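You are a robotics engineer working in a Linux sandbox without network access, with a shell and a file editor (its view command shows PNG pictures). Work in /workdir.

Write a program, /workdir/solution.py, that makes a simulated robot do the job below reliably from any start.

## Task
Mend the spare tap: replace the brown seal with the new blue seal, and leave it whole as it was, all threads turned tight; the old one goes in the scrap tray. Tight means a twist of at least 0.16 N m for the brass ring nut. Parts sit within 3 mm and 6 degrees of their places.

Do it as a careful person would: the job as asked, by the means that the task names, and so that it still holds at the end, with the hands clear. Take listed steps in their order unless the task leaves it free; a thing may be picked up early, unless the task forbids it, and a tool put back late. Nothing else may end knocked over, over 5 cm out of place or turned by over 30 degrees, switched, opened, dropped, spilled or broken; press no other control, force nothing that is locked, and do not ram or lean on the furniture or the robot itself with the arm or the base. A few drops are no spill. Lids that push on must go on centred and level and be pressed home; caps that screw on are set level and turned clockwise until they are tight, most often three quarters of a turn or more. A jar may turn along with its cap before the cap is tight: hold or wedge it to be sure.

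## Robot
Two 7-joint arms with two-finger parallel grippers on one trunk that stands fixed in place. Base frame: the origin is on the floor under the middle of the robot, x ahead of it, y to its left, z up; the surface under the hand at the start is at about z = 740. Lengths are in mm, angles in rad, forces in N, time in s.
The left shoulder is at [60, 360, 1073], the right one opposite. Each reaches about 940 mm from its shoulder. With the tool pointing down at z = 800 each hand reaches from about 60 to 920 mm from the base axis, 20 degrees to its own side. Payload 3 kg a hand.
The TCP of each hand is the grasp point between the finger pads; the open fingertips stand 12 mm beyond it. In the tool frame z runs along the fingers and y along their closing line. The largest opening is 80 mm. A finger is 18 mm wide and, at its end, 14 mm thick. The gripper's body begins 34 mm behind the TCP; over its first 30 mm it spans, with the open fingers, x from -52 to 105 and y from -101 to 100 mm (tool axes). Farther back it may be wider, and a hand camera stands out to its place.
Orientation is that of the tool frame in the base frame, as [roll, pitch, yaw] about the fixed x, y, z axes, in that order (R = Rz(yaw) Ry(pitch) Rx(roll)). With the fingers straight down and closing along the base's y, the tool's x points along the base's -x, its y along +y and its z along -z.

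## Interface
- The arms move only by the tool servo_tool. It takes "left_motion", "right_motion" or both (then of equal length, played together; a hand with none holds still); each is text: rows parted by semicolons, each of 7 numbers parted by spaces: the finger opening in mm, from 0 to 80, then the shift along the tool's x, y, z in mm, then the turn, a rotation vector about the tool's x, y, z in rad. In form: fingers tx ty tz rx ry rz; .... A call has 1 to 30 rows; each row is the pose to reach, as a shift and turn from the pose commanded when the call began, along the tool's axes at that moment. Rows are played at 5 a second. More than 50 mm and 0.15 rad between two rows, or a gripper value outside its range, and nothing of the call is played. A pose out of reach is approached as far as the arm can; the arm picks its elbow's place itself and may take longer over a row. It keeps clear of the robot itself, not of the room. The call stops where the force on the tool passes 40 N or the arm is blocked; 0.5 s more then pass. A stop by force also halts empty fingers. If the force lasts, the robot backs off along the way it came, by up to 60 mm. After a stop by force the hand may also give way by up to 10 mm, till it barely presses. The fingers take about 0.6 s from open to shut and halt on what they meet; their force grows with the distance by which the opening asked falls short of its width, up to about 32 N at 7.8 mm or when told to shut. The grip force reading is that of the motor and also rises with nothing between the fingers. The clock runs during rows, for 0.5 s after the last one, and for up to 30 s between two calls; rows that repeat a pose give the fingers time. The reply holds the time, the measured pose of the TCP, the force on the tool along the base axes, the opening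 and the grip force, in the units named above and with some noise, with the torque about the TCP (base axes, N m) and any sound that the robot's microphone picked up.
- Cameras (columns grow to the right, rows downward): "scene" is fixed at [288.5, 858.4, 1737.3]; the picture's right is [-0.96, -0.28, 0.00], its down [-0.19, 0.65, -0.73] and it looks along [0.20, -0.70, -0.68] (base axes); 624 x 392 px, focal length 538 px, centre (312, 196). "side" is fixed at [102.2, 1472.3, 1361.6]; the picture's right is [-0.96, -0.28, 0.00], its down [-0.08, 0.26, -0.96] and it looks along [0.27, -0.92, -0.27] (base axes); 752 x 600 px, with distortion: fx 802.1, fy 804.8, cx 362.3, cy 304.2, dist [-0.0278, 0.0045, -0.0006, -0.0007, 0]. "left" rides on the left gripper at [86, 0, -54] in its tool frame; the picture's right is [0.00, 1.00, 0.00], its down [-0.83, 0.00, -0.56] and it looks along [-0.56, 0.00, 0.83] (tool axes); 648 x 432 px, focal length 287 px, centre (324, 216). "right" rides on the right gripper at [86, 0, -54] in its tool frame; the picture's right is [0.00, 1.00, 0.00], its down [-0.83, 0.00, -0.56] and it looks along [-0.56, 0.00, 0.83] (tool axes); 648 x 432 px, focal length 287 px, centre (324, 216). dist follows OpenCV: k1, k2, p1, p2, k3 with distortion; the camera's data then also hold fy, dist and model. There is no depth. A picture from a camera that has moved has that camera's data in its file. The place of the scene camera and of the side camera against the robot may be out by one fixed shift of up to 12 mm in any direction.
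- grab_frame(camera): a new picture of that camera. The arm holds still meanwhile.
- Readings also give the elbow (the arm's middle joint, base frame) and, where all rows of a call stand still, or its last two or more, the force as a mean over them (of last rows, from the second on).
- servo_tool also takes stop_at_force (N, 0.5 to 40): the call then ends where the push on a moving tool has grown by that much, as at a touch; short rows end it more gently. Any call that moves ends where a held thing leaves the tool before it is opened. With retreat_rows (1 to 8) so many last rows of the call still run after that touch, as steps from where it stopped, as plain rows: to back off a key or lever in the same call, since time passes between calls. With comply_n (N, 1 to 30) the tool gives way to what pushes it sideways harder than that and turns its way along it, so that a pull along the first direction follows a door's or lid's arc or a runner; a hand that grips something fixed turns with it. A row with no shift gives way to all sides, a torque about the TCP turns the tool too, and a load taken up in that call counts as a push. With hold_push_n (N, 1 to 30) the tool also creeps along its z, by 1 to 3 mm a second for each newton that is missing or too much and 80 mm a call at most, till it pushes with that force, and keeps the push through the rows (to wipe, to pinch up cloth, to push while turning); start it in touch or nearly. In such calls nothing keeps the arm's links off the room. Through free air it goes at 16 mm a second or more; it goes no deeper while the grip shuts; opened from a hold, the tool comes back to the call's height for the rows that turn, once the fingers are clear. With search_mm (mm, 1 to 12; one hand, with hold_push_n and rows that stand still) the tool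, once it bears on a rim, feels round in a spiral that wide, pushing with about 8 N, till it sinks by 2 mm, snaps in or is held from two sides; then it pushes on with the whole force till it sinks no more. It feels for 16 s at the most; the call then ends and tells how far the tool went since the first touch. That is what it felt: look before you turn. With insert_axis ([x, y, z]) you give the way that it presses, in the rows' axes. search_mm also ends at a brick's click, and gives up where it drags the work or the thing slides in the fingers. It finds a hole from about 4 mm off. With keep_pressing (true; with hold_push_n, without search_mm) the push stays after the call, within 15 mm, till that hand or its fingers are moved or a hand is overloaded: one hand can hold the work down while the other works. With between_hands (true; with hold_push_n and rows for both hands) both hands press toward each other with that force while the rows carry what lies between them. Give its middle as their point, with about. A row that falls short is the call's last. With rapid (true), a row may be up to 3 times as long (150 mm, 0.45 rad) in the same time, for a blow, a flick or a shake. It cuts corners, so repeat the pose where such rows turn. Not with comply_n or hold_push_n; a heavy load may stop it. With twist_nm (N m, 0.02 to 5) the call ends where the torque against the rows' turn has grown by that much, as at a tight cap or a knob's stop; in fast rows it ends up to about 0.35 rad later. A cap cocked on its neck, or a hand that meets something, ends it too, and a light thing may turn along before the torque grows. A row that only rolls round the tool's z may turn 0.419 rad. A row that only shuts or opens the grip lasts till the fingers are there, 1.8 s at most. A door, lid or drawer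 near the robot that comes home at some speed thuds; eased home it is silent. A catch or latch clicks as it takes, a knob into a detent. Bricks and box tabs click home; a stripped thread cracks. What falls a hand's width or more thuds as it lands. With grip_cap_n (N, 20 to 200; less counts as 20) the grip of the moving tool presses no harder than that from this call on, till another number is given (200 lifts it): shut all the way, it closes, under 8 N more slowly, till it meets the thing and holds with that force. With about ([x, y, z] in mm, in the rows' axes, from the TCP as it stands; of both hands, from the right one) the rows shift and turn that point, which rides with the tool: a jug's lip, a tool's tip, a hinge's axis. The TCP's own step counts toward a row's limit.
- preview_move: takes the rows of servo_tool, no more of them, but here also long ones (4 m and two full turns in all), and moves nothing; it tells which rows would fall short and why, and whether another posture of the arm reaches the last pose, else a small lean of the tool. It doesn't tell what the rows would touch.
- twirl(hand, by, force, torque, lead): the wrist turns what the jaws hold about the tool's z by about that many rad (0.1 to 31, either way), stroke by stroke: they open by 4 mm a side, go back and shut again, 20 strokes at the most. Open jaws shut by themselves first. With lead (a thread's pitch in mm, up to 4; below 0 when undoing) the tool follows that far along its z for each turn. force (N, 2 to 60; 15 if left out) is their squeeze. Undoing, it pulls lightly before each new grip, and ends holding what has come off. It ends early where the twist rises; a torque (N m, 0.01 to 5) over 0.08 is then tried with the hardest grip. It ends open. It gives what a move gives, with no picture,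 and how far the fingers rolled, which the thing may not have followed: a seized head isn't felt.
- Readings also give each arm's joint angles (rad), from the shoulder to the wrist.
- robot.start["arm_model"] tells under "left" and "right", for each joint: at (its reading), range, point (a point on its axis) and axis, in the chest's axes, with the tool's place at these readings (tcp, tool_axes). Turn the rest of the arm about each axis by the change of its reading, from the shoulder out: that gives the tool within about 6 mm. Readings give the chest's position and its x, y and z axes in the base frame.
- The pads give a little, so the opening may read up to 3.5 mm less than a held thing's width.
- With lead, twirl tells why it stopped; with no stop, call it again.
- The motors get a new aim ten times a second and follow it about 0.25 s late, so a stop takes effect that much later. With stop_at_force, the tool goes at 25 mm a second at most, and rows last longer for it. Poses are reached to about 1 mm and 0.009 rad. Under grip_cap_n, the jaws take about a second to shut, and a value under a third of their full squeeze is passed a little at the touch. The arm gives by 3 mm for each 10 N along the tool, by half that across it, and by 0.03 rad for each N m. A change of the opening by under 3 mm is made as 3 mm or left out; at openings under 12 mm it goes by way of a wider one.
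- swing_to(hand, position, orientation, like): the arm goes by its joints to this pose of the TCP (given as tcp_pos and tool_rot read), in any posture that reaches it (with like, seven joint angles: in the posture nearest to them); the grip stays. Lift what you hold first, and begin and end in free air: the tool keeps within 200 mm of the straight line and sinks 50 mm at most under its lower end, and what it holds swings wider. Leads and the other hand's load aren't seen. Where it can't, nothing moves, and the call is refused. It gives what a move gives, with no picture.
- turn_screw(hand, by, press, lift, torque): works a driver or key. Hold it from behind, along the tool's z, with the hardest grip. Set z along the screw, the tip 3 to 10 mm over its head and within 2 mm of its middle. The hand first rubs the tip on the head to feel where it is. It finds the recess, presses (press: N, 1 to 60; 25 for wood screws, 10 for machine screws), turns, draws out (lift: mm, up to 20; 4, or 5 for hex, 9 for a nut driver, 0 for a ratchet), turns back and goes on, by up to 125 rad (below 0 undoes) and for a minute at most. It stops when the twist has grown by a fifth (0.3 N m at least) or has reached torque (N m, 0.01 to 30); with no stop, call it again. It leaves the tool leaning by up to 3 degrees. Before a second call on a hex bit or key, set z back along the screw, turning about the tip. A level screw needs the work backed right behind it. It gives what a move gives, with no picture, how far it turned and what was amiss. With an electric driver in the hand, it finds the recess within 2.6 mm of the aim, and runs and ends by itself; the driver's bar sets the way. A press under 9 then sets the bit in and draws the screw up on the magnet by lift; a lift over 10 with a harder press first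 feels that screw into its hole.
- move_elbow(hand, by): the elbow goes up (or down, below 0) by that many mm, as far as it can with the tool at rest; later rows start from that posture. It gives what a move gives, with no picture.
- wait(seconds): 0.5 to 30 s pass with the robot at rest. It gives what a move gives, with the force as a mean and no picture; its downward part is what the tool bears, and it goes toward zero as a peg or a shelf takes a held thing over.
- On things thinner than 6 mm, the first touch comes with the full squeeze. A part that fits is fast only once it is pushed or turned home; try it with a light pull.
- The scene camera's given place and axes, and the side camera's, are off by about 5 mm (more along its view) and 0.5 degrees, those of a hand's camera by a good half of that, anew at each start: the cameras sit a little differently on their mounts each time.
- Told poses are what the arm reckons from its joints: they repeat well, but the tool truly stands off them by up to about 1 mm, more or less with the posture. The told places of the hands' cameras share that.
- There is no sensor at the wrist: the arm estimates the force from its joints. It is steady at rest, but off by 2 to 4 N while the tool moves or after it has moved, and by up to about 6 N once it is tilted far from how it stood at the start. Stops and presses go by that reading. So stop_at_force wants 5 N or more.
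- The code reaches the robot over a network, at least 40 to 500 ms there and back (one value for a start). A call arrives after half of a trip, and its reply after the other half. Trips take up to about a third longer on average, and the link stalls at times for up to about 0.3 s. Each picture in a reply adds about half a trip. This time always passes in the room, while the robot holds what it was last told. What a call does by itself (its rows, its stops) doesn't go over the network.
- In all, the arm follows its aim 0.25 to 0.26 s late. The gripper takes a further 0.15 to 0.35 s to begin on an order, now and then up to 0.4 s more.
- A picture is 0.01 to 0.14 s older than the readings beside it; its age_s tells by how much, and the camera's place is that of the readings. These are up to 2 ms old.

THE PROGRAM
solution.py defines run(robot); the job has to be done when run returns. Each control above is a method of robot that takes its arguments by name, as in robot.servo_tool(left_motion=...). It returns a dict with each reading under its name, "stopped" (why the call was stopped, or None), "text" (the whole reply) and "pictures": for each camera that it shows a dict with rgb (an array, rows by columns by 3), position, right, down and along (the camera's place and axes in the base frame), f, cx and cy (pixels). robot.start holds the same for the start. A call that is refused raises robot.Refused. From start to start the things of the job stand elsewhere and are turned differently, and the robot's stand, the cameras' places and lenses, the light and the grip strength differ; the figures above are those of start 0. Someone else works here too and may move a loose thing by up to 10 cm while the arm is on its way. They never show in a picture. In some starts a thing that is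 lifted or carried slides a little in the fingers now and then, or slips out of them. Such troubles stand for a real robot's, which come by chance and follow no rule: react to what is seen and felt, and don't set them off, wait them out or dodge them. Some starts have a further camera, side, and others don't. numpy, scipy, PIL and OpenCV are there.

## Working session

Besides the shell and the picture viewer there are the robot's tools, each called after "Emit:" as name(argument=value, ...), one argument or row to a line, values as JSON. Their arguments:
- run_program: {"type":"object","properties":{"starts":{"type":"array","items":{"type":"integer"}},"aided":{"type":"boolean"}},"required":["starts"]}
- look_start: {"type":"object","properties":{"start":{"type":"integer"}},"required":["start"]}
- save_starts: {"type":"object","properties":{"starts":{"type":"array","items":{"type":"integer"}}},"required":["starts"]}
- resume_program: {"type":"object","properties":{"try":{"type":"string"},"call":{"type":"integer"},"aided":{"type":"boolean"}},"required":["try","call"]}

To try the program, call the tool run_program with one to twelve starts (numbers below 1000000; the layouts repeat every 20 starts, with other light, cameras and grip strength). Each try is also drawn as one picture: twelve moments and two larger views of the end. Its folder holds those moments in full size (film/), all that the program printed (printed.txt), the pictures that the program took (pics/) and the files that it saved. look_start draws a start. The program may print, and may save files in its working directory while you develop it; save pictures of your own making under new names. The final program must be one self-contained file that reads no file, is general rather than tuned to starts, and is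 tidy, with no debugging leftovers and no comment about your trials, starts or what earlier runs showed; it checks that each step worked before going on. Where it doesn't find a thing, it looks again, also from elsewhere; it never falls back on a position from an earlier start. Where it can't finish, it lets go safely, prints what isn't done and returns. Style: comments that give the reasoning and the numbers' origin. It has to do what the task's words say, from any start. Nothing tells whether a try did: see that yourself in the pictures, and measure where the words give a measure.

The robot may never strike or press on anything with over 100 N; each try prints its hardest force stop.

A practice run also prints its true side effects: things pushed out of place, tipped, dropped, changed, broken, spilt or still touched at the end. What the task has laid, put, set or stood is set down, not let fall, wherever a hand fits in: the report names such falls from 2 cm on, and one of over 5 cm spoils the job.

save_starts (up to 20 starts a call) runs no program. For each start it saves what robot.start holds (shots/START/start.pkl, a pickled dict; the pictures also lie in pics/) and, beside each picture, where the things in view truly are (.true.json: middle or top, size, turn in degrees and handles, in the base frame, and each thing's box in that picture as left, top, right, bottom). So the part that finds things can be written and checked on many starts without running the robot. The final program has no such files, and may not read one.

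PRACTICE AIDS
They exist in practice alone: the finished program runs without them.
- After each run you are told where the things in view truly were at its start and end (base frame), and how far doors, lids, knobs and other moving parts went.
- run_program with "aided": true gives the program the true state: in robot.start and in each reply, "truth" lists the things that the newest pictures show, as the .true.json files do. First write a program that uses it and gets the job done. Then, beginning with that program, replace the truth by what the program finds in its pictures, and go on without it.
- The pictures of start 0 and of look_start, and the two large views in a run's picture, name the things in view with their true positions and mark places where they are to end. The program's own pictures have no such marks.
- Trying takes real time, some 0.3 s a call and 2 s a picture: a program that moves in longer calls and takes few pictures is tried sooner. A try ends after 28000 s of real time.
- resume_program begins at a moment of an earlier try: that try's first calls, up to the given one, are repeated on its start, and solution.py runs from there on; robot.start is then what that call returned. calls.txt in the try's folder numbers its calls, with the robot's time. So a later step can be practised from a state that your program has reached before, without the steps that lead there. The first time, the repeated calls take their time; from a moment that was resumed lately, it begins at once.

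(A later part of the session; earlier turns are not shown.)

Emit:
run_program(
  starts=[2,3],
  aided=true,
)

```text
start 2: the program ran to its end; ended at 321 s after 172 calls; force stops 1, the hardest at 40 N; side effects: mt cartridge is still touched; picture: runs/035_start2/film.png
truly, at the start (base frame, mm): foot gasket middle [685.0, -200.0, 777.0], turned -90.0 degrees; foot flange middle [685.0, -200.0, 785.0], turned -90.0 degrees; blue seal middle [602.0, -139.0, 756.0], turned -109.0 degrees; swivel spout middle [621.0, -155.0, 839.0], turned 145.0 degrees; slip ring middle [685.0, -200.0, 840.0], turned -90.0 degrees; dome cover middle [685.0, -200.0, 856.0], turned -90.0 degrees; chrome handle middle [685.0, -237.0, 887.0], turned -90.0 degrees; brown seal middle [685.0, -200.0, 795.0], turned -90.0 degrees; scrap top [755.0, 10.0, 744.0], turned -90.0 degrees; blue knob middle [575.0, 290.0, 753.0], turned -90.0 degrees; swan neck spout middle [675.0, 279.0, 810.0], turned -90.0 degrees; clear housing middle [565.0, 380.0, 804.0], turned -90.0 degrees; ring rest middle [625.0, -73.0, 746.0], turned -109.0 degrees; clear housing middle [665.0, 380.0, 804.0], turned -90.0 degrees; scrap tray middle [755.0, 10.0, 751.0], turned -90.0 degrees; clear housing middle [765.0, 380.0, 804.0], turned -90.0 degrees
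truly, at the end (base frame, mm): foot gasket middle [685.0, -200.0, 777.0], turned -90.0 degrees; foot flange middle [685.0, -200.0, 785.0], turned -90.0 degrees; blue seal middle [602.0, -139.0, 756.0], turned -109.0 degrees; swivel spout middle [690.0, -407.0, 791.0], turned -160.0 degrees; slip ring middle [535.0, -300.0, 744.0], turned -83.0 degrees; valve cartridge middle [685.0, -200.0, 853.0], turned -90.0 degrees; brass ring nut middle [537.0, -370.0, 748.0], turned 79.0 degrees; dome cover middle [536.0, -445.0, 752.0], turned -90.0 degrees; chrome handle middle [537.0, -557.0, 758.0], turned -89.0 degrees; brown seal middle [753.0, 10.0, 748.0], turned -88.0 degrees; scrap top [756.0, 10.0, 744.0], turned -90.0 degrees; ring rest middle [625.0, -73.0, 746.0], turned -109.0 degrees; leaflet middle [926.0, -228.0, 873.0], turned -89.0 degrees; scrap tray middle [756.0, 10.0, 751.0], turned -90.0 degrees; clear housing middle [565.0, 380.0, 804.0], turned -90.0 degrees; clear housing middle [665.0, 380.0, 804.0], turned -90.0 degrees
 18.6 35.3
   swivel  peg2     in hand [-14.7  -0.3  -0.3] tilt 0 yaw -160.0 gap 18.6 35.6
on peg       t=247 [ 706.2 -402.   792.6] [200.11   0.09  -2.12] F [-0.7  1.9 -0.6] gap 18.6 34.8 stopped in row 15 (right hand): the force on the tool changed by as much as was asked; the 
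   swivel  pegged   in hand [-14.71  -1.13  -0.4 ] tilt 1 yaw -160.0 gap 18.6 34.8
   parked [-75. -27. 791.] -160.0 3
at seal      t=268 [ 684.2 -195.5  808.1] [104.89   0.16  59.99] F [-0.6  1.6  0.5] gap 62.1 0.1  
grip         t=270 [ 683.7 -195.1  807.7] [104.97   0.25  59.93] F [-0.4  1.2 -0.3] gap 49.2 35.5  
   dF [ 0.2 -0.4 -0.8]
   brown   grip     in hand [ 5.07  0.01 11.7 ] tilt 1 yaw -88.0 gap 49.2 35.5
   brown   up       in hand [ 5.08 -0.81 12.2 ] tilt 1 yaw -88.0 gap 49.2 34.9
   brown   hung     in hand [ 4.37 -0.07 18.1 ] tilt 36 yaw -89.0 gap 60.3 0.1
   brown   regrip   in hand [-1.25 -0.75 -9.  ] tilt 36 yaw -91.0 gap 49.5 35.1
   brown   lifted   in hand [-0.31 -0.39  1.1 ] tilt 37 yaw -89.0 gap 23.2 34.5
   brown   carried  in hand [-0.61 -1.2   0.1 ] tilt 4 yaw -87.0 gap 23.0 35.1
set          t=294 [755.4   9.6 758.6] [104.97   0.09  20.11] F [-0.2  0.5  0.3] gap 23.0 35.0 stopped in row 12 (left hand): the force on the tool changed by as much as was asked; the  
   brown in tray [ -2.   0. 748.] 0
blue [ 602. -139.  756.] 0
STOP         t=309 [ 600.4 -139.2  786.4] [-89.82  -0.32  -0.23] F [-1.9  0.1  4.3] gap 65.3 0.0 stopped in row 1 (right hand): the force on the tool passed its limit at 40 N (the reading ['stops so far: 1, the hardest at 40 N']
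grip         t=312 [ 600.5 -139.   786.2] [-89.93  -0.09  -0.17] F [-0.9  1.1  1.5] gap 0.0 27.3  ['stops so far: 1, the hardest at 40 N']
   blue seal grip     in hand [-0.   1.5 30.2] tilt 0 yaw -109.0 gap 0.0 27.3
   blue seal lifted   in hand [  0.6   1.6 163.5] tilt 0 yaw -109.0 gap 0.0 26.8
   blue seal carried  in hand [ 61.76 -82.5  163.1 ] tilt 0 yaw -109.0 gap 0.0 27.2
OFF [ 1.3  0.  14.3] t=319 [ 686.3 -200.   894.3] [-89.82   0.09  -0.06] F [-8.9 -1.8 28.5] gap 0.0 27.1  ['stops so far: 1, the hardest at 40 N']
   blue seal round    in hand [ 61.27 -84.1  138.3 ] tilt 0 yaw -109.0 gap 0.0 27.1
down         t=321 [ 687.  -199.6  894.2] [-89.82  -0.32  -0.11] F [0.  0.8 2.7] gap 0.0 26.9 stopped in row 3 (right hand): the force on the tool changed by as much as was asked; the  ['stops so far: 1, the hardest at 40 N']
   blue seal down     in hand [ 60.87 -84.81 138.2 ] tilt 0 yaw -109.0 gap 0.0 26.9

start 3: the program ran to its end; ended at 236 s after 116 calls; force stops 0; side effects: mt spout is still touched; picture: runs/035_start3/film.png
truly, at the start (base frame, mm): foot gasket middle [685.0, 0.0, 777.0], turned -90.0 degrees; foot flange middle [685.0, 0.0, 785.0], turned -90.0 degrees; blue seal middle [459.0, 88.0, 756.0], turned -97.0 degrees; swivel spout middle [621.0, 45.0, 839.0], turned 145.0 degrees; slip ring middle [685.0, 0.0, 840.0], turned -90.0 degrees; dome cover middle [685.0, 0.0, 856.0], turned -90.0 degrees; chrome handle middle [685.0, -37.0, 887.0], turned -90.0 degrees; brown seal middle [685.0, 0.0, 795.0], turned -90.0 degrees; scrap top [755.0, 210.0, 744.0], turned -90.0 degrees; ring rest middle [468.0, 158.0, 746.0], turned -97.0 degrees; blue knob middle [575.0, 490.0, 753.0], turned -90.0 degrees; clear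 housing middle [565.0, 580.0, 804.0], turned -90.0 degrees; swan neck spout middle [675.0, 479.0, 810.0], turned -90.0 degrees; clear housing middle [665.0, 580.0, 804.0], turned -90.0 degrees; scrap tray middle [755.0, 210.0, 751.0], turned -90.0 degrees
truly, at the end (base frame, mm): foot gasket middle [685.0, 0.0, 777.0], turned -90.0 degrees; foot flange middle [685.0, 0.0, 785.0], turned -90.0 degrees; blue seal middle [459.0, 88.0, 756.0], turned -97.0 degrees; swivel spout middle [690.0, -207.0, 799.0], turned -160.0 degrees; slip ring middle [534.0, -99.0, 744.0], turned -86.0 degrees; brass ring nut middle [535.0, -170.0, 748.0], turned -91.0 degrees; dome cover middle [535.0, -246.0, 752.0], turned -90.0 degrees; chrome handle middle [536.0, -358.0, 758.0], turned -90.0 degrees; brown seal middle [685.0, 0.0, 795.0], turned -90.0 degrees; scrap top [755.0, 210.0, 744.0], turned -90.0 degrees; leaflet middle [924.0, -56.0, 873.0], turned -92.0 degrees; clear housing middle [565.0, 580.0, 804.0], turned -90.0 degrees; blue knob middle [575.0, 490.0, 753.0], turned -90.0 degrees; ring rest middle [468.0, 158.0, 746.0], turned -97.0 degrees; swan neck spout middle [675.0, 479.0, 810.0], turned -90.0 degrees; scrap tray middle [755.0, 210.0, 751.0], turned -90.0 degrees
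.   4.3] tilt 0 yaw -90.0 gap 56.2 37.1
   dome    lifted   in hand [ 1.1 -0.1  4.6] tilt 0 yaw -90.0 gap 56.2 36.9
   dome    carried  in hand [ 0.9 -0.1  4.1] tilt 0 yaw -90.0 gap 56.2 36.4
set          t=59 [ 536.2 -245.1  756.4] [89.99 -0.02  0.  ] F [ 0.3 -0.4  0.6] gap 56.2 36.5 stopped in row 6 (right hand): the force on the tool changed by as much as was asked; the  
   parked [  0.  -1. 752.] 0
twirl        t=138 [685.3   0.3 863. ] [240.39   0.72   0.  ] F [-0.6  0.6 -0.4] gap 74.8 0.2  ['fingers rolled: -15.184', 'strokes: 6']
twirl        t=172 [685.2   0.6 868.6] [240.5    0.32   0.17] F [ 0.1 -0.4 -0.6] gap 49.8 17.6 it has come off its thread and is still held ['fingers rolled: -6.283', 'strokes: 3']
   nut     off      in hand [-0.62  0.12  6.3 ] tilt 1 yaw 60.0 gap 49.5 35.8
   nut     lifted   in hand [0.2 0.2 7.2] tilt 1 yaw -91.0 gap 49.5 35.8
   nut     carried  in hand [0.6 0.9 7.2] tilt 1 yaw -91.0 gap 49.5 36.2
set          t=188 [ 535.3 -170.1  755.8] [89.87  0.21  0.11] F [ 0.2 -0.2 -0.5] gap 49.5 36.2 stopped in row 6 (right hand): the force on the tool changed by as much as was asked; the  
   parked [  0.   0. 748.] 0
grip         t=199 [685.3  -0.1 850.6] [89.93  0.09  0.11] F [-0.5 -1.3  0.4] gap 49.8 36.4  
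   dF [-0.1 -0.1 -0.2]
   slip    grip     in hand [-0.1  0.3 10.6] tilt 2 yaw -86.0 gap 49.8 36.4
   slip    lifted   in hand [-0.6  0.8 10.3] tilt 2 yaw -86.0 gap 49.8 36.9
   slip    carried  in hand [-0.4 -0.2 11.1] tilt 2 yaw -86.0 gap 49.8 36.6
set          t=209 [534.2 -99.3 755.3] [89.99  0.21  0.11] F [0.8 0.7 1.1] gap 49.8 36.9 stopped in row 6 (right hand): the force on the tool changed by as much as was asked; the  
   parked [ -1.   1. 744.] 0
grip         t=221 [633.5  34.8 839. ] [145.68  -0.02   0.11] F [1.  1.3 0.6] gap 18.8 36.7  
   swivel  grip     in hand [-17.16   0.58   1.  ] tilt 2 yaw 146.0 gap 18.8 36.7
   swivel  lifted   in hand [-17.11   0.26  -0.1 ] tilt 0 yaw 146.0 gap 18.8 36.9
   swivel  carried  in hand [-17.01  -0.22   0.5 ] tilt 0 yaw -160.0 gap 18.8 37.2
   swivel  peg1     in hand [-17.29   0.73   0.7 ] tilt 0 yaw -159.0 gap 18.8 36.9
   swivel  peg2     in hand [-17.2    0.76  -0.1 ] tilt 0 yaw -159.0 gap 18.8 37.5
on peg       t=236 [ 705.5 -201.5  800.6] [200.     0.03  -2.01] F [ 1.3  2.1 -2.3] gap 18.8 37.0 stopped in row 13 (right hand): the force on the tool changed by as much as was asked; the 
   swivel  pegged   in hand [-16.45  -0.13   1.6 ] tilt 4 yaw -160.0 gap 18.8 37.0
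```

```bash
cd /workdir; ls runs | tail -4; cat runs/035_start2/printed.txt | cut -c1-170 | head -48; grep -n "OFF\|STOP" runs/035_start3/printed.txt | cut -c1-200
```

```text
033_start1
034_start1
035_start2
035_start3
tap [ 685. -200.    0.] blue [ 602. -139.  756.] tray [755.  10. 751.]
grip         t=26 [ 685.  -199.6  887.9] [90.1  -0.09 -0.23] F [-0.1 -0.1  3.8] gap 37.5 34.4  
   dF [ 0.8 -1.1  2.9]
   handle  grip     in hand [37.4   0.07  0.9 ] tilt 0 yaw -90.0 gap 37.5 34.4
   handle  lifted   in hand [38.   -0.13  0.2 ] tilt 0 yaw -90.0 gap 37.5 34.6
   handle  carried  in hand [37.8  -0.91  0.7 ] tilt 0 yaw -90.0 gap 37.5 35.0
set          t=36 [ 534.6 -519.2  759.6] [89.99 -0.21 -0.11] F [-1.   1.2  1. ] gap 37.5 35.0 stopped in row 6 (right hand): the force on the tool changed by as much as w
   parked [  2. -37. 758.] 0
grip         t=48 [ 684.7 -199.5  859.8] [89.87  0.21  0.  ] F [-5.6  0.   3.7] gap 56.1 34.5  
   dF [-3.  -1.1  2.2]
   dome    grip     in hand [ 0.5 -0.3  3.8] tilt 0 yaw -90.0 gap 56.1 34.5
   dome    lifted   in hand [0.8 0.2 3.6] tilt 0 yaw -90.0 gap 56.1 34.5
   dome    carried  in hand [ 0.79 -1.6   5.3 ] tilt 0 yaw -90.0 gap 56.1 34.9
set          t=57 [ 535.3 -444.8  756.7] [89.82 -0.03  0.11] F [-1.4  1.1  1.9] gap 56.1 35.1 stopped in row 5 (right hand): the force on the tool changed by as much as w
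   parked [  1.   0. 752.] 0
twirl        t=136 [ 684.5 -200.9  863.2] [230.37  -1.01   0.11] F [-0.2  2.   2.2] gap 74.8 0.1  ['fingers rolled: -15.01', 'strokes: 6']
twirl        t=186 [ 684.1 -201.5  869.3] [230.31  -0.49   0.  ] F [ 0.   1.6 -0.3] gap 49.0 20.7 it has come off its thread and is still held ['fingers rolled: -9.425', 
   nut     off      in hand [ 1.79 -0.19  7.  ] tilt 1 yaw -141.0 gap 48.8 34.4
   nut     lifted   in hand [-0.9  -0.41  7.  ] tilt 1 yaw 79.0 gap 48.8 34.3
   nut     carried  in hand [-0.3 -1.5  7.8] tilt 1 yaw 79.0 gap 48.8 34.2
set          t=200 [ 535.9 -370.6  756.7] [90.1   0.03  0.11] F [-0.2  0.2  2. ] gap 48.8 34.1 stopped in row 6 (right hand): the force on the tool changed by as much as 
   parked [  2.   0. 748.] 0
grip         t=211 [ 684.6 -200.2  851. ] [90.22 -0.03  0.11] F [-1.1 -0.5  0.9] gap 49.5 34.8  
   dF [ 0.1 -0.1 -0.1]
   slip    grip     in hand [-0.2 -0.4 11. ] tilt 2 yaw -83.0 gap 49.5 34.8
   slip    lifted   in hand [-0.7 -0.6 10.9] tilt 2 yaw -83.0 gap 49.5 35.2
   slip    carried  in hand [-1.2 -1.  11.8] tilt 2 yaw -83.0 gap 49.5 34.9
set          t=221 [ 534.7 -300.7  756.4] [90.1   0.02  0.06] F [-1.8 -0.2  3. ] gap 49.5 34.9 stopped in row 6 (right hand): the force on the tool changed by as much as 
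   parked [  0.   0. 744.] 0
grip         t=233 [ 632.9 -165.5  838.4] [145.68   0.21  -0.11] F [-1.7 -0.2  1.1] gap 18.9 35.2  
   swivel  grip     in hand [-16.57  -1.4    0.4 ] tilt 2 yaw 145.0 gap 18.9 35.2
   swivel  lifted   in hand [-16.56  -1.55  -0.1 ] tilt 1 yaw 146.0 gap 18.9 35.1
   swivel  carried  in hand [-14.88  -0.58  -0.1 ] tilt 0 yaw -160.0 gap 18.6 35.1
   swivel  peg1     in hand [-14.72  -0.84  -1.  ] tilt 0 yaw -160.0 gap 18.6 35.3
   swivel  peg2     in hand [-14.7  -0.3  -0.3] tilt 0 yaw -160.0 gap 18.6 35.6
on peg       t=247 [ 706.2 -402.   792.6] [200.11   0.09  -2.12] F [-0.7  1.9 -0.6] gap 18.6 34.8 stopped in row 15 (right hand): the force on the tool changed by as much
   swivel  pegged   in hand [-14.71  -1.13  -0.4 ] tilt 1 yaw -160.0 gap 18.6 34.8
   parked [-75. -27. 791.] -160.0 3
at seal      t=268 [ 684.2 -195.5  808.1] [104.89   0.16  59.99] F [-0.6  1.6  0.5] gap 62.1 0.1  
grip         t=270 [ 683.7 -195.1  807.7] [104.97   0.25  59.93] F [-0.4  1.2 -0.3] gap 49.2 35.5  
   dF [ 0.2 -0.4 -0.8]
   brown   grip     in hand [ 5.07  0.01 11.7 ] tilt 1 yaw -88.0 gap 49.2 35.5
   brown   up       in hand [ 5.08 -0.81 12.2 ] tilt 1 yaw -88.0 gap 49.2 34.9
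   brown   hung     in hand [ 4.37 -0.07 18.1 ] tilt 36 yaw -89.0 gap 60.3 0.1
   brown   regrip   in hand [-1.25 -0.75 -9.  ] tilt 36 yaw -91.0 gap 49.5 35.1
   brown   lifted   in hand [-0.31 -0.39  1.1 ] tilt 37 yaw -89.0 gap 23.2 34.5
   brown   carried  in hand [-0.61 -1.2   0.1 ] tilt 4 yaw -87.0 gap 23.0 35.1
set          t=294 [755.4   9.6 758.6] [104.97   0.09  20.11] F [-0.2  0.5  0.3] gap 23.0 35.0 stopped in row 12 (left hand): the force on the tool changed by as much as 
```

View /workdir/runs/035_start2/film.png

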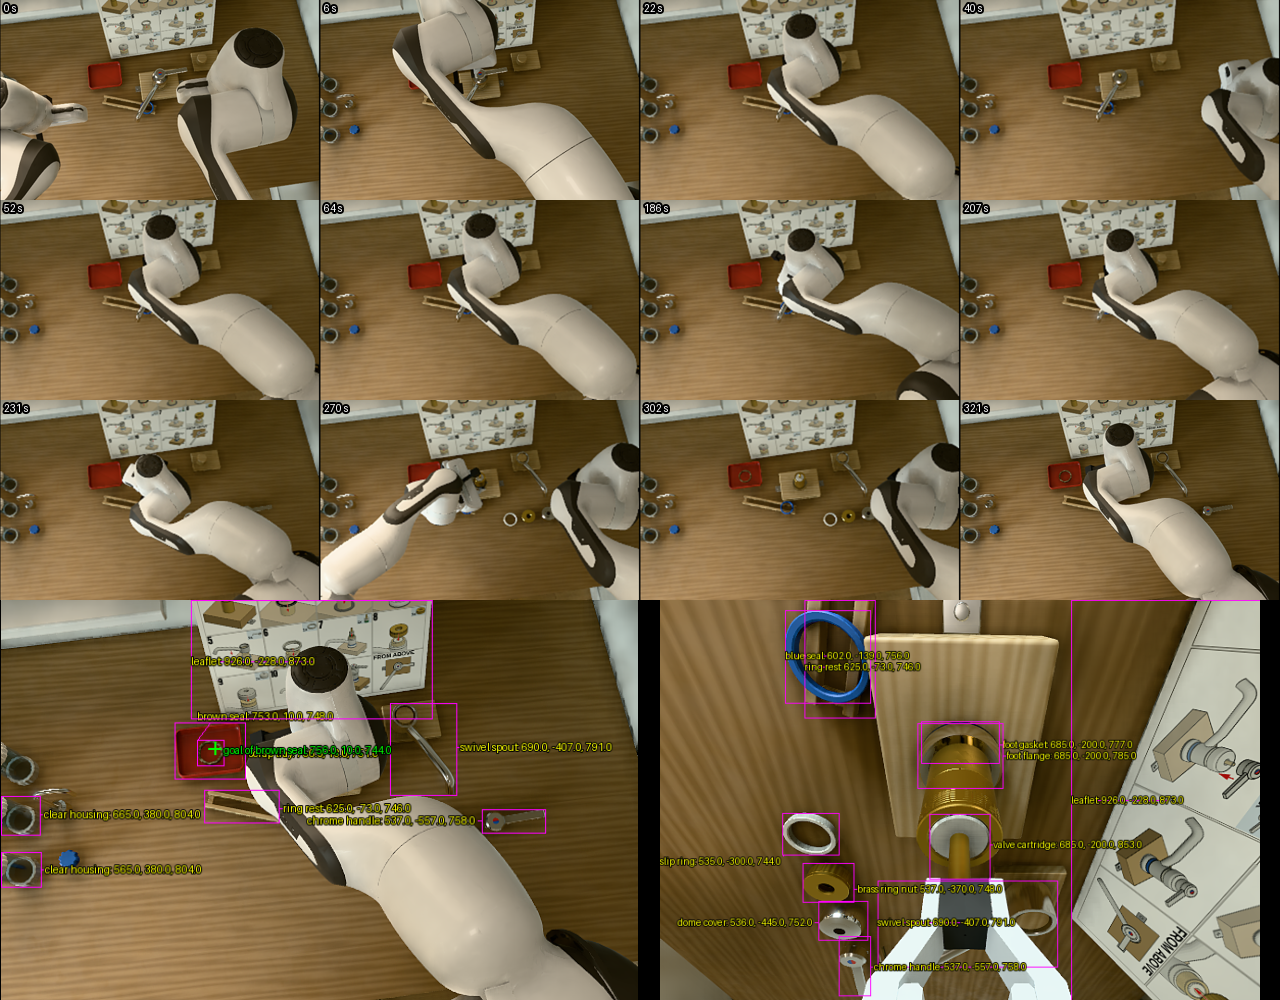

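```bash
cd /workdir && cat dev/lib.py && cat dev/p1.py && ls runs | tail -50
```

```text
import numpy as np, cv2, pickle
from scipy.spatial.transform import Rotation as Rot
np.set_printoptions(precision=2, suppress=True, linewidth=200)
DOWN = np.diag([-1.0, 1.0, -1.0])
UP = np.array([0, 0, 1.0])
def attitude(a):
    return Rot.from_euler('ZXY', a, degrees=True).as_matrix() @ DOWN
def heading(a): return np.array([np.cos(np.radians(a)), np.sin(np.radians(a)), 0])
class Dropped(Exception): pass
class Rig:
    def __init__(s, robot):
        s.robot, s.last, s.log, s.truth = robot, robot.start, [], {}
        s.note(robot.start)
        s.L, s.R = Hand(s, 'left'), Hand(s, 'right')
    def note(s, r):
        t = r.get('truth') or []
        if isinstance(t, dict): t = t.get('things', t)
        for x in t: s.truth[x['name']] = x
        return {x['name']: x for x in t}
    def tr(s, name):
        k = [n for n in s.truth if name in n][0]
        return s.truth[k]
    def c(s, name): return np.array(s.tr(name)['centre'], float)
    def pic(s, cam, tag):
        r = s.robot.grab_frame(camera=cam); t = s.note(r)
        s.log.append(dict(tag=tag, cam=cam, truth=t, read={k: v for k, v in s.last.items() if k.startswith(('left_', 'right_', 'time'))}))
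        pickle.dump(s.log, open('log.pkl', 'wb'))
        return r['pictures'][cam]
class Hand:
    def __init__(s, rig, side):
        s.rig, s.side = rig, side
        s.gap = s.read('finger_gap'); s.sync()
    def read(s, key): return s.rig.last[s.side + '_' + key]
    @property
    def at(s): return np.array(s.read('tcp_pos'), float)
    @property
    def axes(s): return Rot.from_euler('xyz', s.read('tool_rot')).as_matrix()
    @property
    def force(s): return np.array(s.read('force'), float)
    def angles(s):
        a = Rot.from_matrix(s.axes @ DOWN).as_euler('ZXY', degrees=True)
        near = getattr(s, 'a', None)
        near = np.degrees(0.45 - s.read('joint angles')[6]) if near is None else near[0]
        a[0] = near + (a[0] - near + 180) % 360 - 180
        return a
    def sync(s): s.p, s.a = s.at, s.angles()
    def show(s, tag=''):
        l = s.rig.last
        ex = [x for x in l['text'].split('\n') if not x.startswith(('left', 'right', 'chest', 'time', 'stopped'))]
        print('%-12s t=%.0f' % (tag, l['time']), s.at, s.angles(), 'F', s.force, 'gap', s.read('finger_gap'), s.read('finger_force'), (l['stopped'] or '')[:90], ex or '')
    def play(s, rows, **kw):
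        txt = '; '.join(' '.join('%.4f' % v for v in r) for r in rows)
        r = s.rig.last = s.rig.robot.servo_tool(**{s.side + '_motion': txt}, **kw); s.rig.note(r)
        return r
    def go(s, p=None, yaw=None, tilt=None, roll=None, gap=None, step=35, turn=7.5, rest=0, **kw):
        if gap is not None: s.gap = gap
        p1 = s.p if p is None else np.array(p, float)
        a1 = np.array([o if n is None else n for o, n in zip(s.a, (yaw, roll, tilt))], float)
        while True:
            p0, a0, R0 = s.p, s.a, attitude(s.a)
            n = int(max(1, np.ceil(np.linalg.norm(p1 - p0) / step), np.ceil(np.linalg.norm(a1 - a0) / turn)))
            m = min(n, 30 - rest, 22 if np.linalg.norm(a1 - a0) > 165 else 30)
            rows = [[s.gap, *(R0.T @ (p1 - p0) * k / n), *Rot.from_matrix(R0.T @ attitude(a0 + (a1 - a0) * k / n)).as_rotvec()] for k in range(1, m + 1)]
            r = s.play(rows + rows[-1:] * rest, **kw)
            s.p, s.a = p0 + (p1 - p0) * m / n, a0 + (a1 - a0) * m / n
            if r['stopped']:
                if 'stop_at_force' in kw and 'as much as was asked' in r['stopped']:
                    d = (p1 - p0) / max(1e-6, np.linalg.norm(p1 - p0)); s.p = p0 + d * ((s.at - p0) @ d)
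                else:
                    s.sync(); s.show('STOP')
                if 'left the tool' in r['stopped']: raise Dropped()
                return False
            if np.linalg.norm(s.at - s.p) > 3 or abs(s.angles() - s.a).max() > 3:
                s.show('OFF %s' % (s.at - s.p))
                if np.linalg.norm(s.force) < 6 and np.linalg.norm(s.at - s.p) > 6 or abs(s.angles() - s.a).max() > 3:
                    print(r['text']); s.sync(); return False
            if m == n: return True
    def by(s, d, **kw): return s.go(s.p + np.array(d, float), **kw)
    def to_z(s, z, **kw): return s.go([*s.p[:2], z], **kw)
    def resync(s):
        s.p, s.a = s.at, s.angles()
    def grip(s, gap):
        s.go(gap=gap, rest=2); return s.read('finger_gap')
    def pic(s, tag): return s.rig.pic(s.side, tag)
    def look(s, target, dist, yaw, tilt, **kw):
        R = attitude([yaw, 0, tilt])
        return s.go(np.array(target, float) - R @ (np.array([86, 0, -54.0]) + dist * np.array([-0.562, 0, 0.827])), yaw, tilt, 0, **kw)
    def twirl(s, **kw):
        r = s.rig.last = s.rig.robot.twirl(hand=s.side, **kw); s.rig.note(r); s.a = None; s.sync(); s.gap = s.read('finger_gap'); s.show('twirl')
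        return r
    def push(s, f, n=8):
        r = s.play([[s.gap, 0, 0, 0, 0, 0, 0]] * n, hold_push_n=f); s.show('push%d' % f)
        s.p = s.at - UP * f * 0.55
        return r
PARTS = dict(handle=(888, 758.4, 58), dome=(860, 755.6, 76), nut=(860, 756, 70), slip=(851, 755, 70))
def run(robot):
    g = Rig(robot); L, R = g.L, g.R
    try: job(g, L, R)
    except Dropped:
        print('DROPPED')
        for h in (L, R): h.pic('drop')
        g.pic('scene', 'drop')
        for n, t in g.truth.items(): print('   ', n, t.get('centre'), t.get('yaw'), t.get('tilt'))
def held(g, h, name, tag):
    h.pic(name + ':' + tag); t = g.tr(name)
    print('   %-7s %-8s in hand' % (name, tag), attitude([h.angles()[0], 0, 0]).T @ (np.array(t['centre']) - h.at), 'tilt', t['tilt'], 'yaw', t['yaw'], 'gap', h.read('finger_gap'), h.read('finger_force'))
def job(g, L, R):
    L.go([480, 330, 1100], 0, 20, 0, gap=70); L.pic('survey'); L.go(gap=20, rest=1); L.pic('fingers')
    R.go([620, -130, 1100], 0, 20, 0, gap=70); R.pic('survey'); g.pic('scene', 'survey'); R.go(gap=20, rest=1); R.pic('fingers')
    tap = g.c('dome') * [1, 1, 0]; print('tap', tap, 'blue', g.c('blue seal'), 'tray', g.c('scrap tray'))
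    dot = tap + UP * 897
    for yaw, tilt, d in ((0, 0, 200), (0, 0, 150), (180, 0, 150), (90, 0, 150)):
        R.look(dot, d, yaw, tilt, gap=70); R.pic('dot')
    spots = {n: tap + [-150, y, 0] for n, y in zip(PARTS, (-320, -245, -170, -100))}
    for name, (z, zt, op) in PARTS.items():
        R.go(tap + UP * 940, 90, 0, 0, gap=op); R.pic(name + ':above')
        R.to_z(z + 20); R.go(tap + UP * z, step=4, stop_at_force=8); R.pic(name + ':open')
        if name == 'nut':
            for k in range(3):
                r = R.twirl(by=-20, force=20, torque=1.0, lead=-1.5)
                if r['stopped']: break
            R.grip(0); held(g, R, name, 'off')
            R.to_z(900, step=10); R.go(tap + UP * 915); R.go(yaw=90, tilt=0, roll=0)
        else:
            f0 = R.force; R.grip(0); R.show('grip'); print('   dF', R.force - f0); held(g, R, name, 'grip')
            R.by([0, 0, 20], step=4); R.to_z(915, step=10)
        held(g, R, name, 'lifted')
        R.to_z(935); R.go(spots[name] + UP * 935); R.to_z(zt + 12); held(g, R, name, 'carried')
        R.to_z(zt - 8, step=3, stop_at_force=6); R.show('set')
        R.grip(op); R.by([0, 0, 60]); R.pic(name + ':parked'); print('   parked', g.c(name) - spots[name], g.tr(name)['tilt'])
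        R.to_z(940)
    # spout
    sy = g.tr('swivel')['yaw']; gp = tap + 62 * heading(sy)
    R.go(gp + UP * 940, sy, 0, 0, gap=45); R.pic('swivel:above')
    R.to_z(865); R.to_z(839, step=4, stop_at_force=8); R.pic('swivel:open'); R.grip(0); R.show('grip'); held(g, R, 'swivel', 'grip')
    R.go(gp + UP * 845, tilt=-2); R.to_z(905, step=5); R.to_z(945, step=10); held(g, R, 'swivel', 'lifted')
    peg = tap + [80, -180, 0]; pp = peg + 63.2 * heading(200)
    R.go(pp + UP * 945, 200); held(g, R, 'swivel', 'carried'); R.to_z(870); held(g, R, 'swivel', 'peg1'); R.to_z(832); held(g, R, 'swivel', 'peg2')
    R.to_z(785, step=3, stop_at_force=6); R.show('on peg'); held(g, R, 'swivel', 'pegged')
    if R.at[2] > 798: return
    zp = R.at[2]
    R.grip(45); R.by([0, 0, 70]); R.pic('swivel:parked'); print('   parked', g.c('swivel') - peg, g.tr('swivel')['yaw'], g.tr('swivel')['tilt'])
    R.to_z(950); R.go(tap + [-130, -280, 980], 30, 0)
    # brown seal
    Y = 105; fw = heading(Y + 180)
    L.go(tap - 120 * fw + UP * 1000, Y, 45, 0, gap=62); L.go(tap - 5 * fw + UP * 930, Y, 60); L.pic('brown:above')
    L.to_z(860); L.pic('brown:near'); L.to_z(825, step=10); L.to_z(806.5, step=3, stop_at_force=6); L.show('at seal'); L.pic('brown:open')
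    f0 = L.force; L.grip(0); L.show('grip'); print('   dF', L.force - f0); held(g, L, 'brown', 'grip')
    L.to_z(877, step=6); held(g, L, 'brown', 'up')
    L.by(-8 * fw, step=4); L.to_z(860, step=2, stop_at_force=5); L.grip(60); held(g, L, 'brown', 'hung')
    L.go(tap - 7 * fw + UP * 845, step=4, stop_at_force=6); L.grip(0); held(g, L, 'brown', 'regrip')
    L.go(tap - 5.5 * fw + UP * 862, step=4); L.to_z(902, step=4); held(g, L, 'brown', 'lifted'); L.to_z(925)
    tray = g.c('scrap tray') * [1, 1, 0]
    L.go(tray + UP * 900, tilt=20); held(g, L, 'brown', 'carried'); tray = g.c('scrap tray') * [1, 1, 0]
    L.go(tray + UP * 785); L.to_z(745, step=3, stop_at_force=6); L.show('set'); L.grip(58); L.by([0, 0, 80]); L.pic('brown:parked')
    print('   brown in tray', g.c('brown') - tray, g.tr('brown')['tilt'])
    L.to_z(950); L.go([480, 380, 1080], 0, 20)
    # blue seal
    b = g.c('blue seal') * [1, 1, 0]
    R.go(b + UP * 950, -90, 0, gap=66); R.pic('blue:above'); b = g.c('blue seal'); print('blue', b, g.tr('blue seal')['tilt'])
    R.go(b + UP * 60); R.pic('blue:near'); b = g.c('blue seal'); R.go(b + UP * 25); R.to_z(b[2] + 9, step=3, stop_at_force=6); R.pic('blue:open')
    R.grip(0); R.show('grip'); held(g, R, 'blue seal', 'grip')
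    R.to_z(920, step=20); held(g, R, 'blue seal', 'lifted')
    R.go(tap + UP * 920); held(g, R, 'blue seal', 'carried')
    R.to_z(900); R.to_z(880, step=3, rest=4); held(g, R, 'blue seal', 'round')
    ok = R.to_z(855, step=2, stop_at_force=6); R.show('down'); held(g, R, 'blue seal', 'down')
    if not ok: return
    c = R.p - UP * 10.5
    for th in (20, 44, 68, 60): R.go(c - attitude([-90, 0, th]) @ [0, 0, 9.5], tilt=th, turn=3)
    held(g, R, 'blue seal', 'leant')
    R.to_z(798, step=3, stop_at_force=6); R.show('seat')
    R.grip(60); R.to_z(930, step=15); R.pic('blue:done'); print('   blue', g.c('blue seal') - tap, g.tr('blue seal')['tilt'])
    # spout back
    R.go(tap + [0, -100, 960], tilt=0); R.go(pp + UP * 950, 200, -2, gap=45); R.pic('swivel:search'); print('   found', g.c('swivel') - peg, g.tr('swivel')['yaw'])
    R.to_z(zp + 60); R.pic('swivel:near'); R.to_z(zp + 20); R.to_z(zp, step=4, stop_at_force=8); R.grip(0); held(g, R, 'swivel', 'regrip')
    R.by([0, 0, 40], step=5); R.to_z(945); held(g, R, 'swivel', 'lifted2')
    R.go(tap + 63.2 * heading(145) + UP * 945, 145); held(g, R, 'swivel', 'back'); R.to_z(902, step=10); held(g, R, 'swivel', 'hover')
    R.to_z(830, step=3, stop_at_force=6); R.show('spout down'); held(g, R, 'swivel', 'seat')
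    if R.at[2] > 845: return
    R.grip(45); R.to_z(940); R.pic('swivel:done'); print('   spout', g.c('swivel') - tap, g.tr('swivel')['yaw'], g.tr('swivel')['tilt'])
    for name in list(PARTS)[::-1]:
        z, zt, op = PARTS[name]
        R.go(spots[name] + UP * 940, 90, 0, 0, gap=op); R.pic(name + ':search')
        c = g.c(name) * [1, 1, 0] + (37 * heading(g.tr(name)['yaw'] + 180) if name == 'handle' else 0); print('   found', name, c - spots[name], g.tr(name)['yaw'])
        if np.linalg.norm(c - spots[name]) < 2: c = spots[name]
        R.go(c + UP * (zt + 50)); R.pic(name + ':near'); R.to_z(zt + 15); R.to_z(zt, step=4, stop_at_force=8); R.grip(0); held(g, R, name, 'regrip')
        R.to_z(935, step=20); R.go(tap + UP * 935); R.to_z(915); held(g, R, name, 'hover')
        R.to_z(z - 5, step=3, stop_at_force=6); R.show('touch'); held(g, R, name, 'seat')
        if name == 'nut':
            if R.at[2] > 868: return
            for k in range(3):
                r = R.twirl(by=25, force=20, torque=0.3, lead=1.5); R.pic('nut:tight'); print('   nut', g.c('nut'), g.tr('nut')['yaw'], 'spout', g.tr('swivel')['yaw'])
                if r['stopped']: break
        elif name in ('dome', 'handle'):
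            if R.at[2] > z + 5: return
            R.push(25); R.go(R.at + UP * 0.5)
        R.grip(op); R.to_z(940); R.resync(); R.pic(name + ':done'); print('   done', name, g.c(name) - tap, g.tr(name)['yaw'], g.tr(name)['tilt'])
002_start0
003_start0
004_start0
005_start0
006_start0
007_start0
008_start0
009_start0
010_start0
011_start0
012_start0
013_start0
014_start0
015_start0
016_start0
017_start0
018_start0
019_start0
020_start0
021_start0
022_start1
023_start1
024_start1
025_start1
026_start1
027_start1
028_start1
029_start1
030_start1
031_start1
032_start1
033_start1
034_start1
035_start2
035_start3
```

```bash
cd /workdir && cat dev/cam.py dev/mont.py dev/kin.py; ls shots/0 shots/0/pics; cat shots/0/pics/*right*.true.json | head -150
```

```text
import numpy as np, json, cv2
def load(f):
    c=json.load(open(f.replace('.png','.json')))
    c={k:(np.array(v) if isinstance(v,list) else v) for k,v in c.items()}
    c['rgb']=cv2.imread(f)[:,:,::-1].copy()
    return c
def proj(c,P):
    d=np.asarray(P,float)-c['position']
    z=d@c['along']
    return np.stack([c['cx']+c['f']*(d@c['right'])/z, c['cy']+c['f']*(d@c['down'])/z],-1)
def ray(c,u,v):
    return c['along']+c['right']*(u-c['cx'])/c['f']+c['down']*(v-c['cy'])/c['f']
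def onz(c,u,v,z):
    r=ray(c,u,v); return c['position']+r*(z-c['position'][2])/r[2]
def tri(obs):
    A=np.zeros((3,3)); b=np.zeros(3)
    for c,u,v in obs:
        r=ray(c,u,v); r/=np.linalg.norm(r); M=np.eye(3)-np.outer(r,r); A+=M; b+=M@c['position']
    return np.linalg.solve(A,b)
def plane_view(c,o,ex,ey,xr,yr,s,grid=10,lab=20):
    xs=np.arange(xr[0],xr[1],1/s); ys=np.arange(yr[0],yr[1],1/s)
    X,Y=np.meshgrid(xs,ys)
    uv=proj(c,np.array(o,float)+X[...,None]*np.array(ex)+Y[...,None]*np.array(ey)).astype(np.float32)-0.5
    im=cv2.remap(c['rgb'][:,:,::-1].copy(),uv[...,0],uv[...,1],cv2.INTER_CUBIC)
    ov=im.copy()
    if grid:
        for x in range(int(np.ceil(xr[0]/grid))*grid,int(xr[1]),grid):
            cv2.line(ov,(int((x-xr[0])*s),0),(int((x-xr[0])*s),im.shape[0]),(0,255,0) if x else (0,0,255),1)
        for y in range(int(np.ceil(yr[0]/grid))*grid,int(yr[1]),grid):
            cv2.line(ov,(0,int((y-yr[0])*s)),(im.shape[1],int((y-yr[0])*s)),(0,255,0) if y else (0,0,255),1)
        im=cv2.addWeighted(im,0.75,ov,0.25,0)
        for x in range(int(np.ceil(xr[0]/lab))*lab,int(xr[1]),lab): cv2.putText(im,str(x),(int((x-xr[0])*s)-8,12),0,0.4,(0,255,255),1)
        for y in range(int(np.ceil(yr[0]/lab))*lab,int(yr[1]),lab): cv2.putText(im,str(y),(0,int((y-yr[0])*s)+4),0,0.4,(0,255,255),1)
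    return im
import sys, cv2, numpy as np
# mont.py out cols scale files[:x0,y0,x1,y1]
out, cols, sc = sys.argv[1], int(sys.argv[2]), float(sys.argv[3])
ims=[]
for f in sys.argv[4:]:
    c=None
    if ':' in f: f,c=f.split(':'); c=[int(v) for v in c.split(',')]
    im=cv2.imread(f)
    if c: im=im[c[1]:c[3],c[0]:c[2]]
    im=cv2.resize(im,None,fx=sc,fy=sc,interpolation=cv2.INTER_CUBIC if sc>1 else cv2.INTER_AREA)
    cv2.putText(im,'/'.join(f.split('/')[-3::2])[-30:],(3,12),0,0.42,(0,255,255),1)
    ims.append(im)
h=max(i.shape[0] for i in ims); w=max(i.shape[1] for i in ims)
ims=[cv2.copyMakeBorder(i,0,h-i.shape[0],0,w-i.shape[1],0) for i in ims]
while len(ims)%cols: ims.append(np.zeros_like(ims[0]))
cv2.imwrite(out,np.vstack([np.hstack(ims[i:i+cols]) for i in range(0,len(ims),cols)]))
import numpy as np, pickle
from scipy.spatial.transform import Rotation as Rot
from scipy.optimize import least_squares
S=pickle.load(open('/workdir/shots/0/start.pkl','rb'))
def fk(q, side='right', pts=False):
    m=S['arm_model'][side]
    R=np.eye(3); t=np.array(S['chest position'],float); out=[]
    for qi,a,p,ax in zip(q,m['at'],m['point'],m['axis']):
        p=np.array(p); ax=np.array(ax)/np.linalg.norm(ax)
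        out.append(R@p+t)
        Ri=Rot.from_rotvec(ax*(qi-a)).as_matrix()
        t=t+R@(p-Ri@p); R=R@Ri
    P=R@np.array(m['tcp'])+t; T=R@np.array(m['tool_axes']).T
    return (P,T,out) if pts else (P,T)
def ik(p,R,q0,side='right',margin=0.05):
    rg=np.array(S['arm_model'][side]['range'])
    lo,hi=rg[:,0]+margin,rg[:,1]-margin
    q0=np.clip(q0,lo+1e-3,hi-1e-3)
    def f(q):
        P,T=fk(q,side)
        return np.r_[P-p,300*Rot.from_matrix(T@R.T).as_rotvec(),0.3*(q-q0)]
    s=least_squares(f,q0,bounds=(lo,hi),max_nfev=60)
    return s.x,np.linalg.norm(s.fun[:6])
def Rz(a): return Rot.from_rotvec([0,0,a]).as_matrix()
def Ry(a): return Rot.from_rotvec([0,a,0]).as_matrix()
DOWN=np.diag([-1.0,1,-1])
def down(yaw=0.0, pitch=0.0): return Rz(np.radians(yaw)) @ Ry(-np.radians(pitch)) @ DOWN
shots/0:
pics
start.pkl

shots/0/pics:
000_left.json
000_left.png
000_left.true.json
000_right.json
000_right.png
000_right.true.json
000_scene.json
000_scene.png
000_scene.true.json
000_side.json
000_side.png
000_side.true.json
{"time_s": 0.0, "things": [{"name": "foot gasket", "centre": [685.0, 0.0, 777.0], "size": [58.0, 58.0, 4.0], "yaw": -90.0, "tilt": 0, "foot_top_z": [775.0, 779.0], "box": [451, 157, 489, 186]}, {"name": "foot flange", "centre": [685.0, 0.0, 785.0], "size": [58.0, 58.0, 12.0], "yaw": -90.0, "tilt": 0, "foot_top_z": [779.0, 791.0], "box": [452, 158, 497, 196]}, {"name": "blue seal", "centre": [459.0, 18.0, 756.0], "size": [51.0, 51.0, 8.0], "yaw": -104.0, "tilt": 0, "foot_top_z": [752.0, 760.0]}, {"name": "swivel spout", "centre": [621.0, 45.0, 839.0], "size": [207.0, 51.0, 83.0], "yaw": 145.0, "tilt": 1, "foot_top_z": [796.0, 883.0], "box": [461, 65, 648, 206]}, {"name": "slip ring", "centre": [685.0, 1.0, 840.0], "size": [51.0, 51.0, 8.0], "yaw": -90.0, "tilt":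 0, "foot_top_z": [835.0, 844.0], "box": [473, 179, 506, 200]}, {"name": "dome cover", "centre": [685.0, 0.0, 856.0], "size": [57.0, 57.0, 24.0], "yaw": -90.0, "tilt": 0, "foot_top_z": [844.0, 868.0], "box": [472, 180, 530, 219]}, {"name": "chrome handle", "centre": [685.0, -37.0, 887.0], "size": [113.0, 38.0, 36.0], "yaw": -90.0, "tilt": 0, "foot_top_z": [869.0, 906.0], "box": [434, 199, 539, 239]}, {"name": "brown seal", "centre": [685.0, 0.0, 795.0], "size": [51.0, 51.0, 8.0], "yaw": -90.0, "tilt": 0, "foot_top_z": [791.0, 799.0], "box": [458, 164, 494, 194]}, {"name": "scrap", "top": [680.0, 161.0, 744.0], "size": [124.0, 94.0], "yaw": 17.0}, {"name": "ring rest", "centre": [476.0, 86.0, 746.0], "size": [210.0, 34.0, 12.0], "yaw": -104.0, "tilt": 0, "foot_top_z": [740.0, 752.0], "box": [559, 0, 648, 32]}, {"name": "scrap tray", "centre": [680.0, 161.0, 751.0], "size": [130.0, 100.0, 22.0], "yaw": 17.0, "tilt": 0, "foot_top_z": [740.0, 762.0], "box": [533, 117, 630, 212]}, {"name": "blue knob", "centre": [575.0, 490.0, 753.0], "size": [34.0, 34.0, 27.0], "yaw": -90.0, "tilt": 0, "foot_top_z": [740.0, 767.0]}, {"name": "swan neck spout", "centre": [675.0, 480.0, 810.0], "size": [83.0, 32.0, 141.0], "yaw": -90.0, "tilt": 0, "foot_top_z": [740.0, 881.0]}, {"name": "clear housing", "centre": [565.0, 580.0, 804.0], "size": [55.0, 55.0, 128.0], "yaw": -90.0, "tilt": 0, "foot_top_z": [740.0, 868.0]}]}
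```

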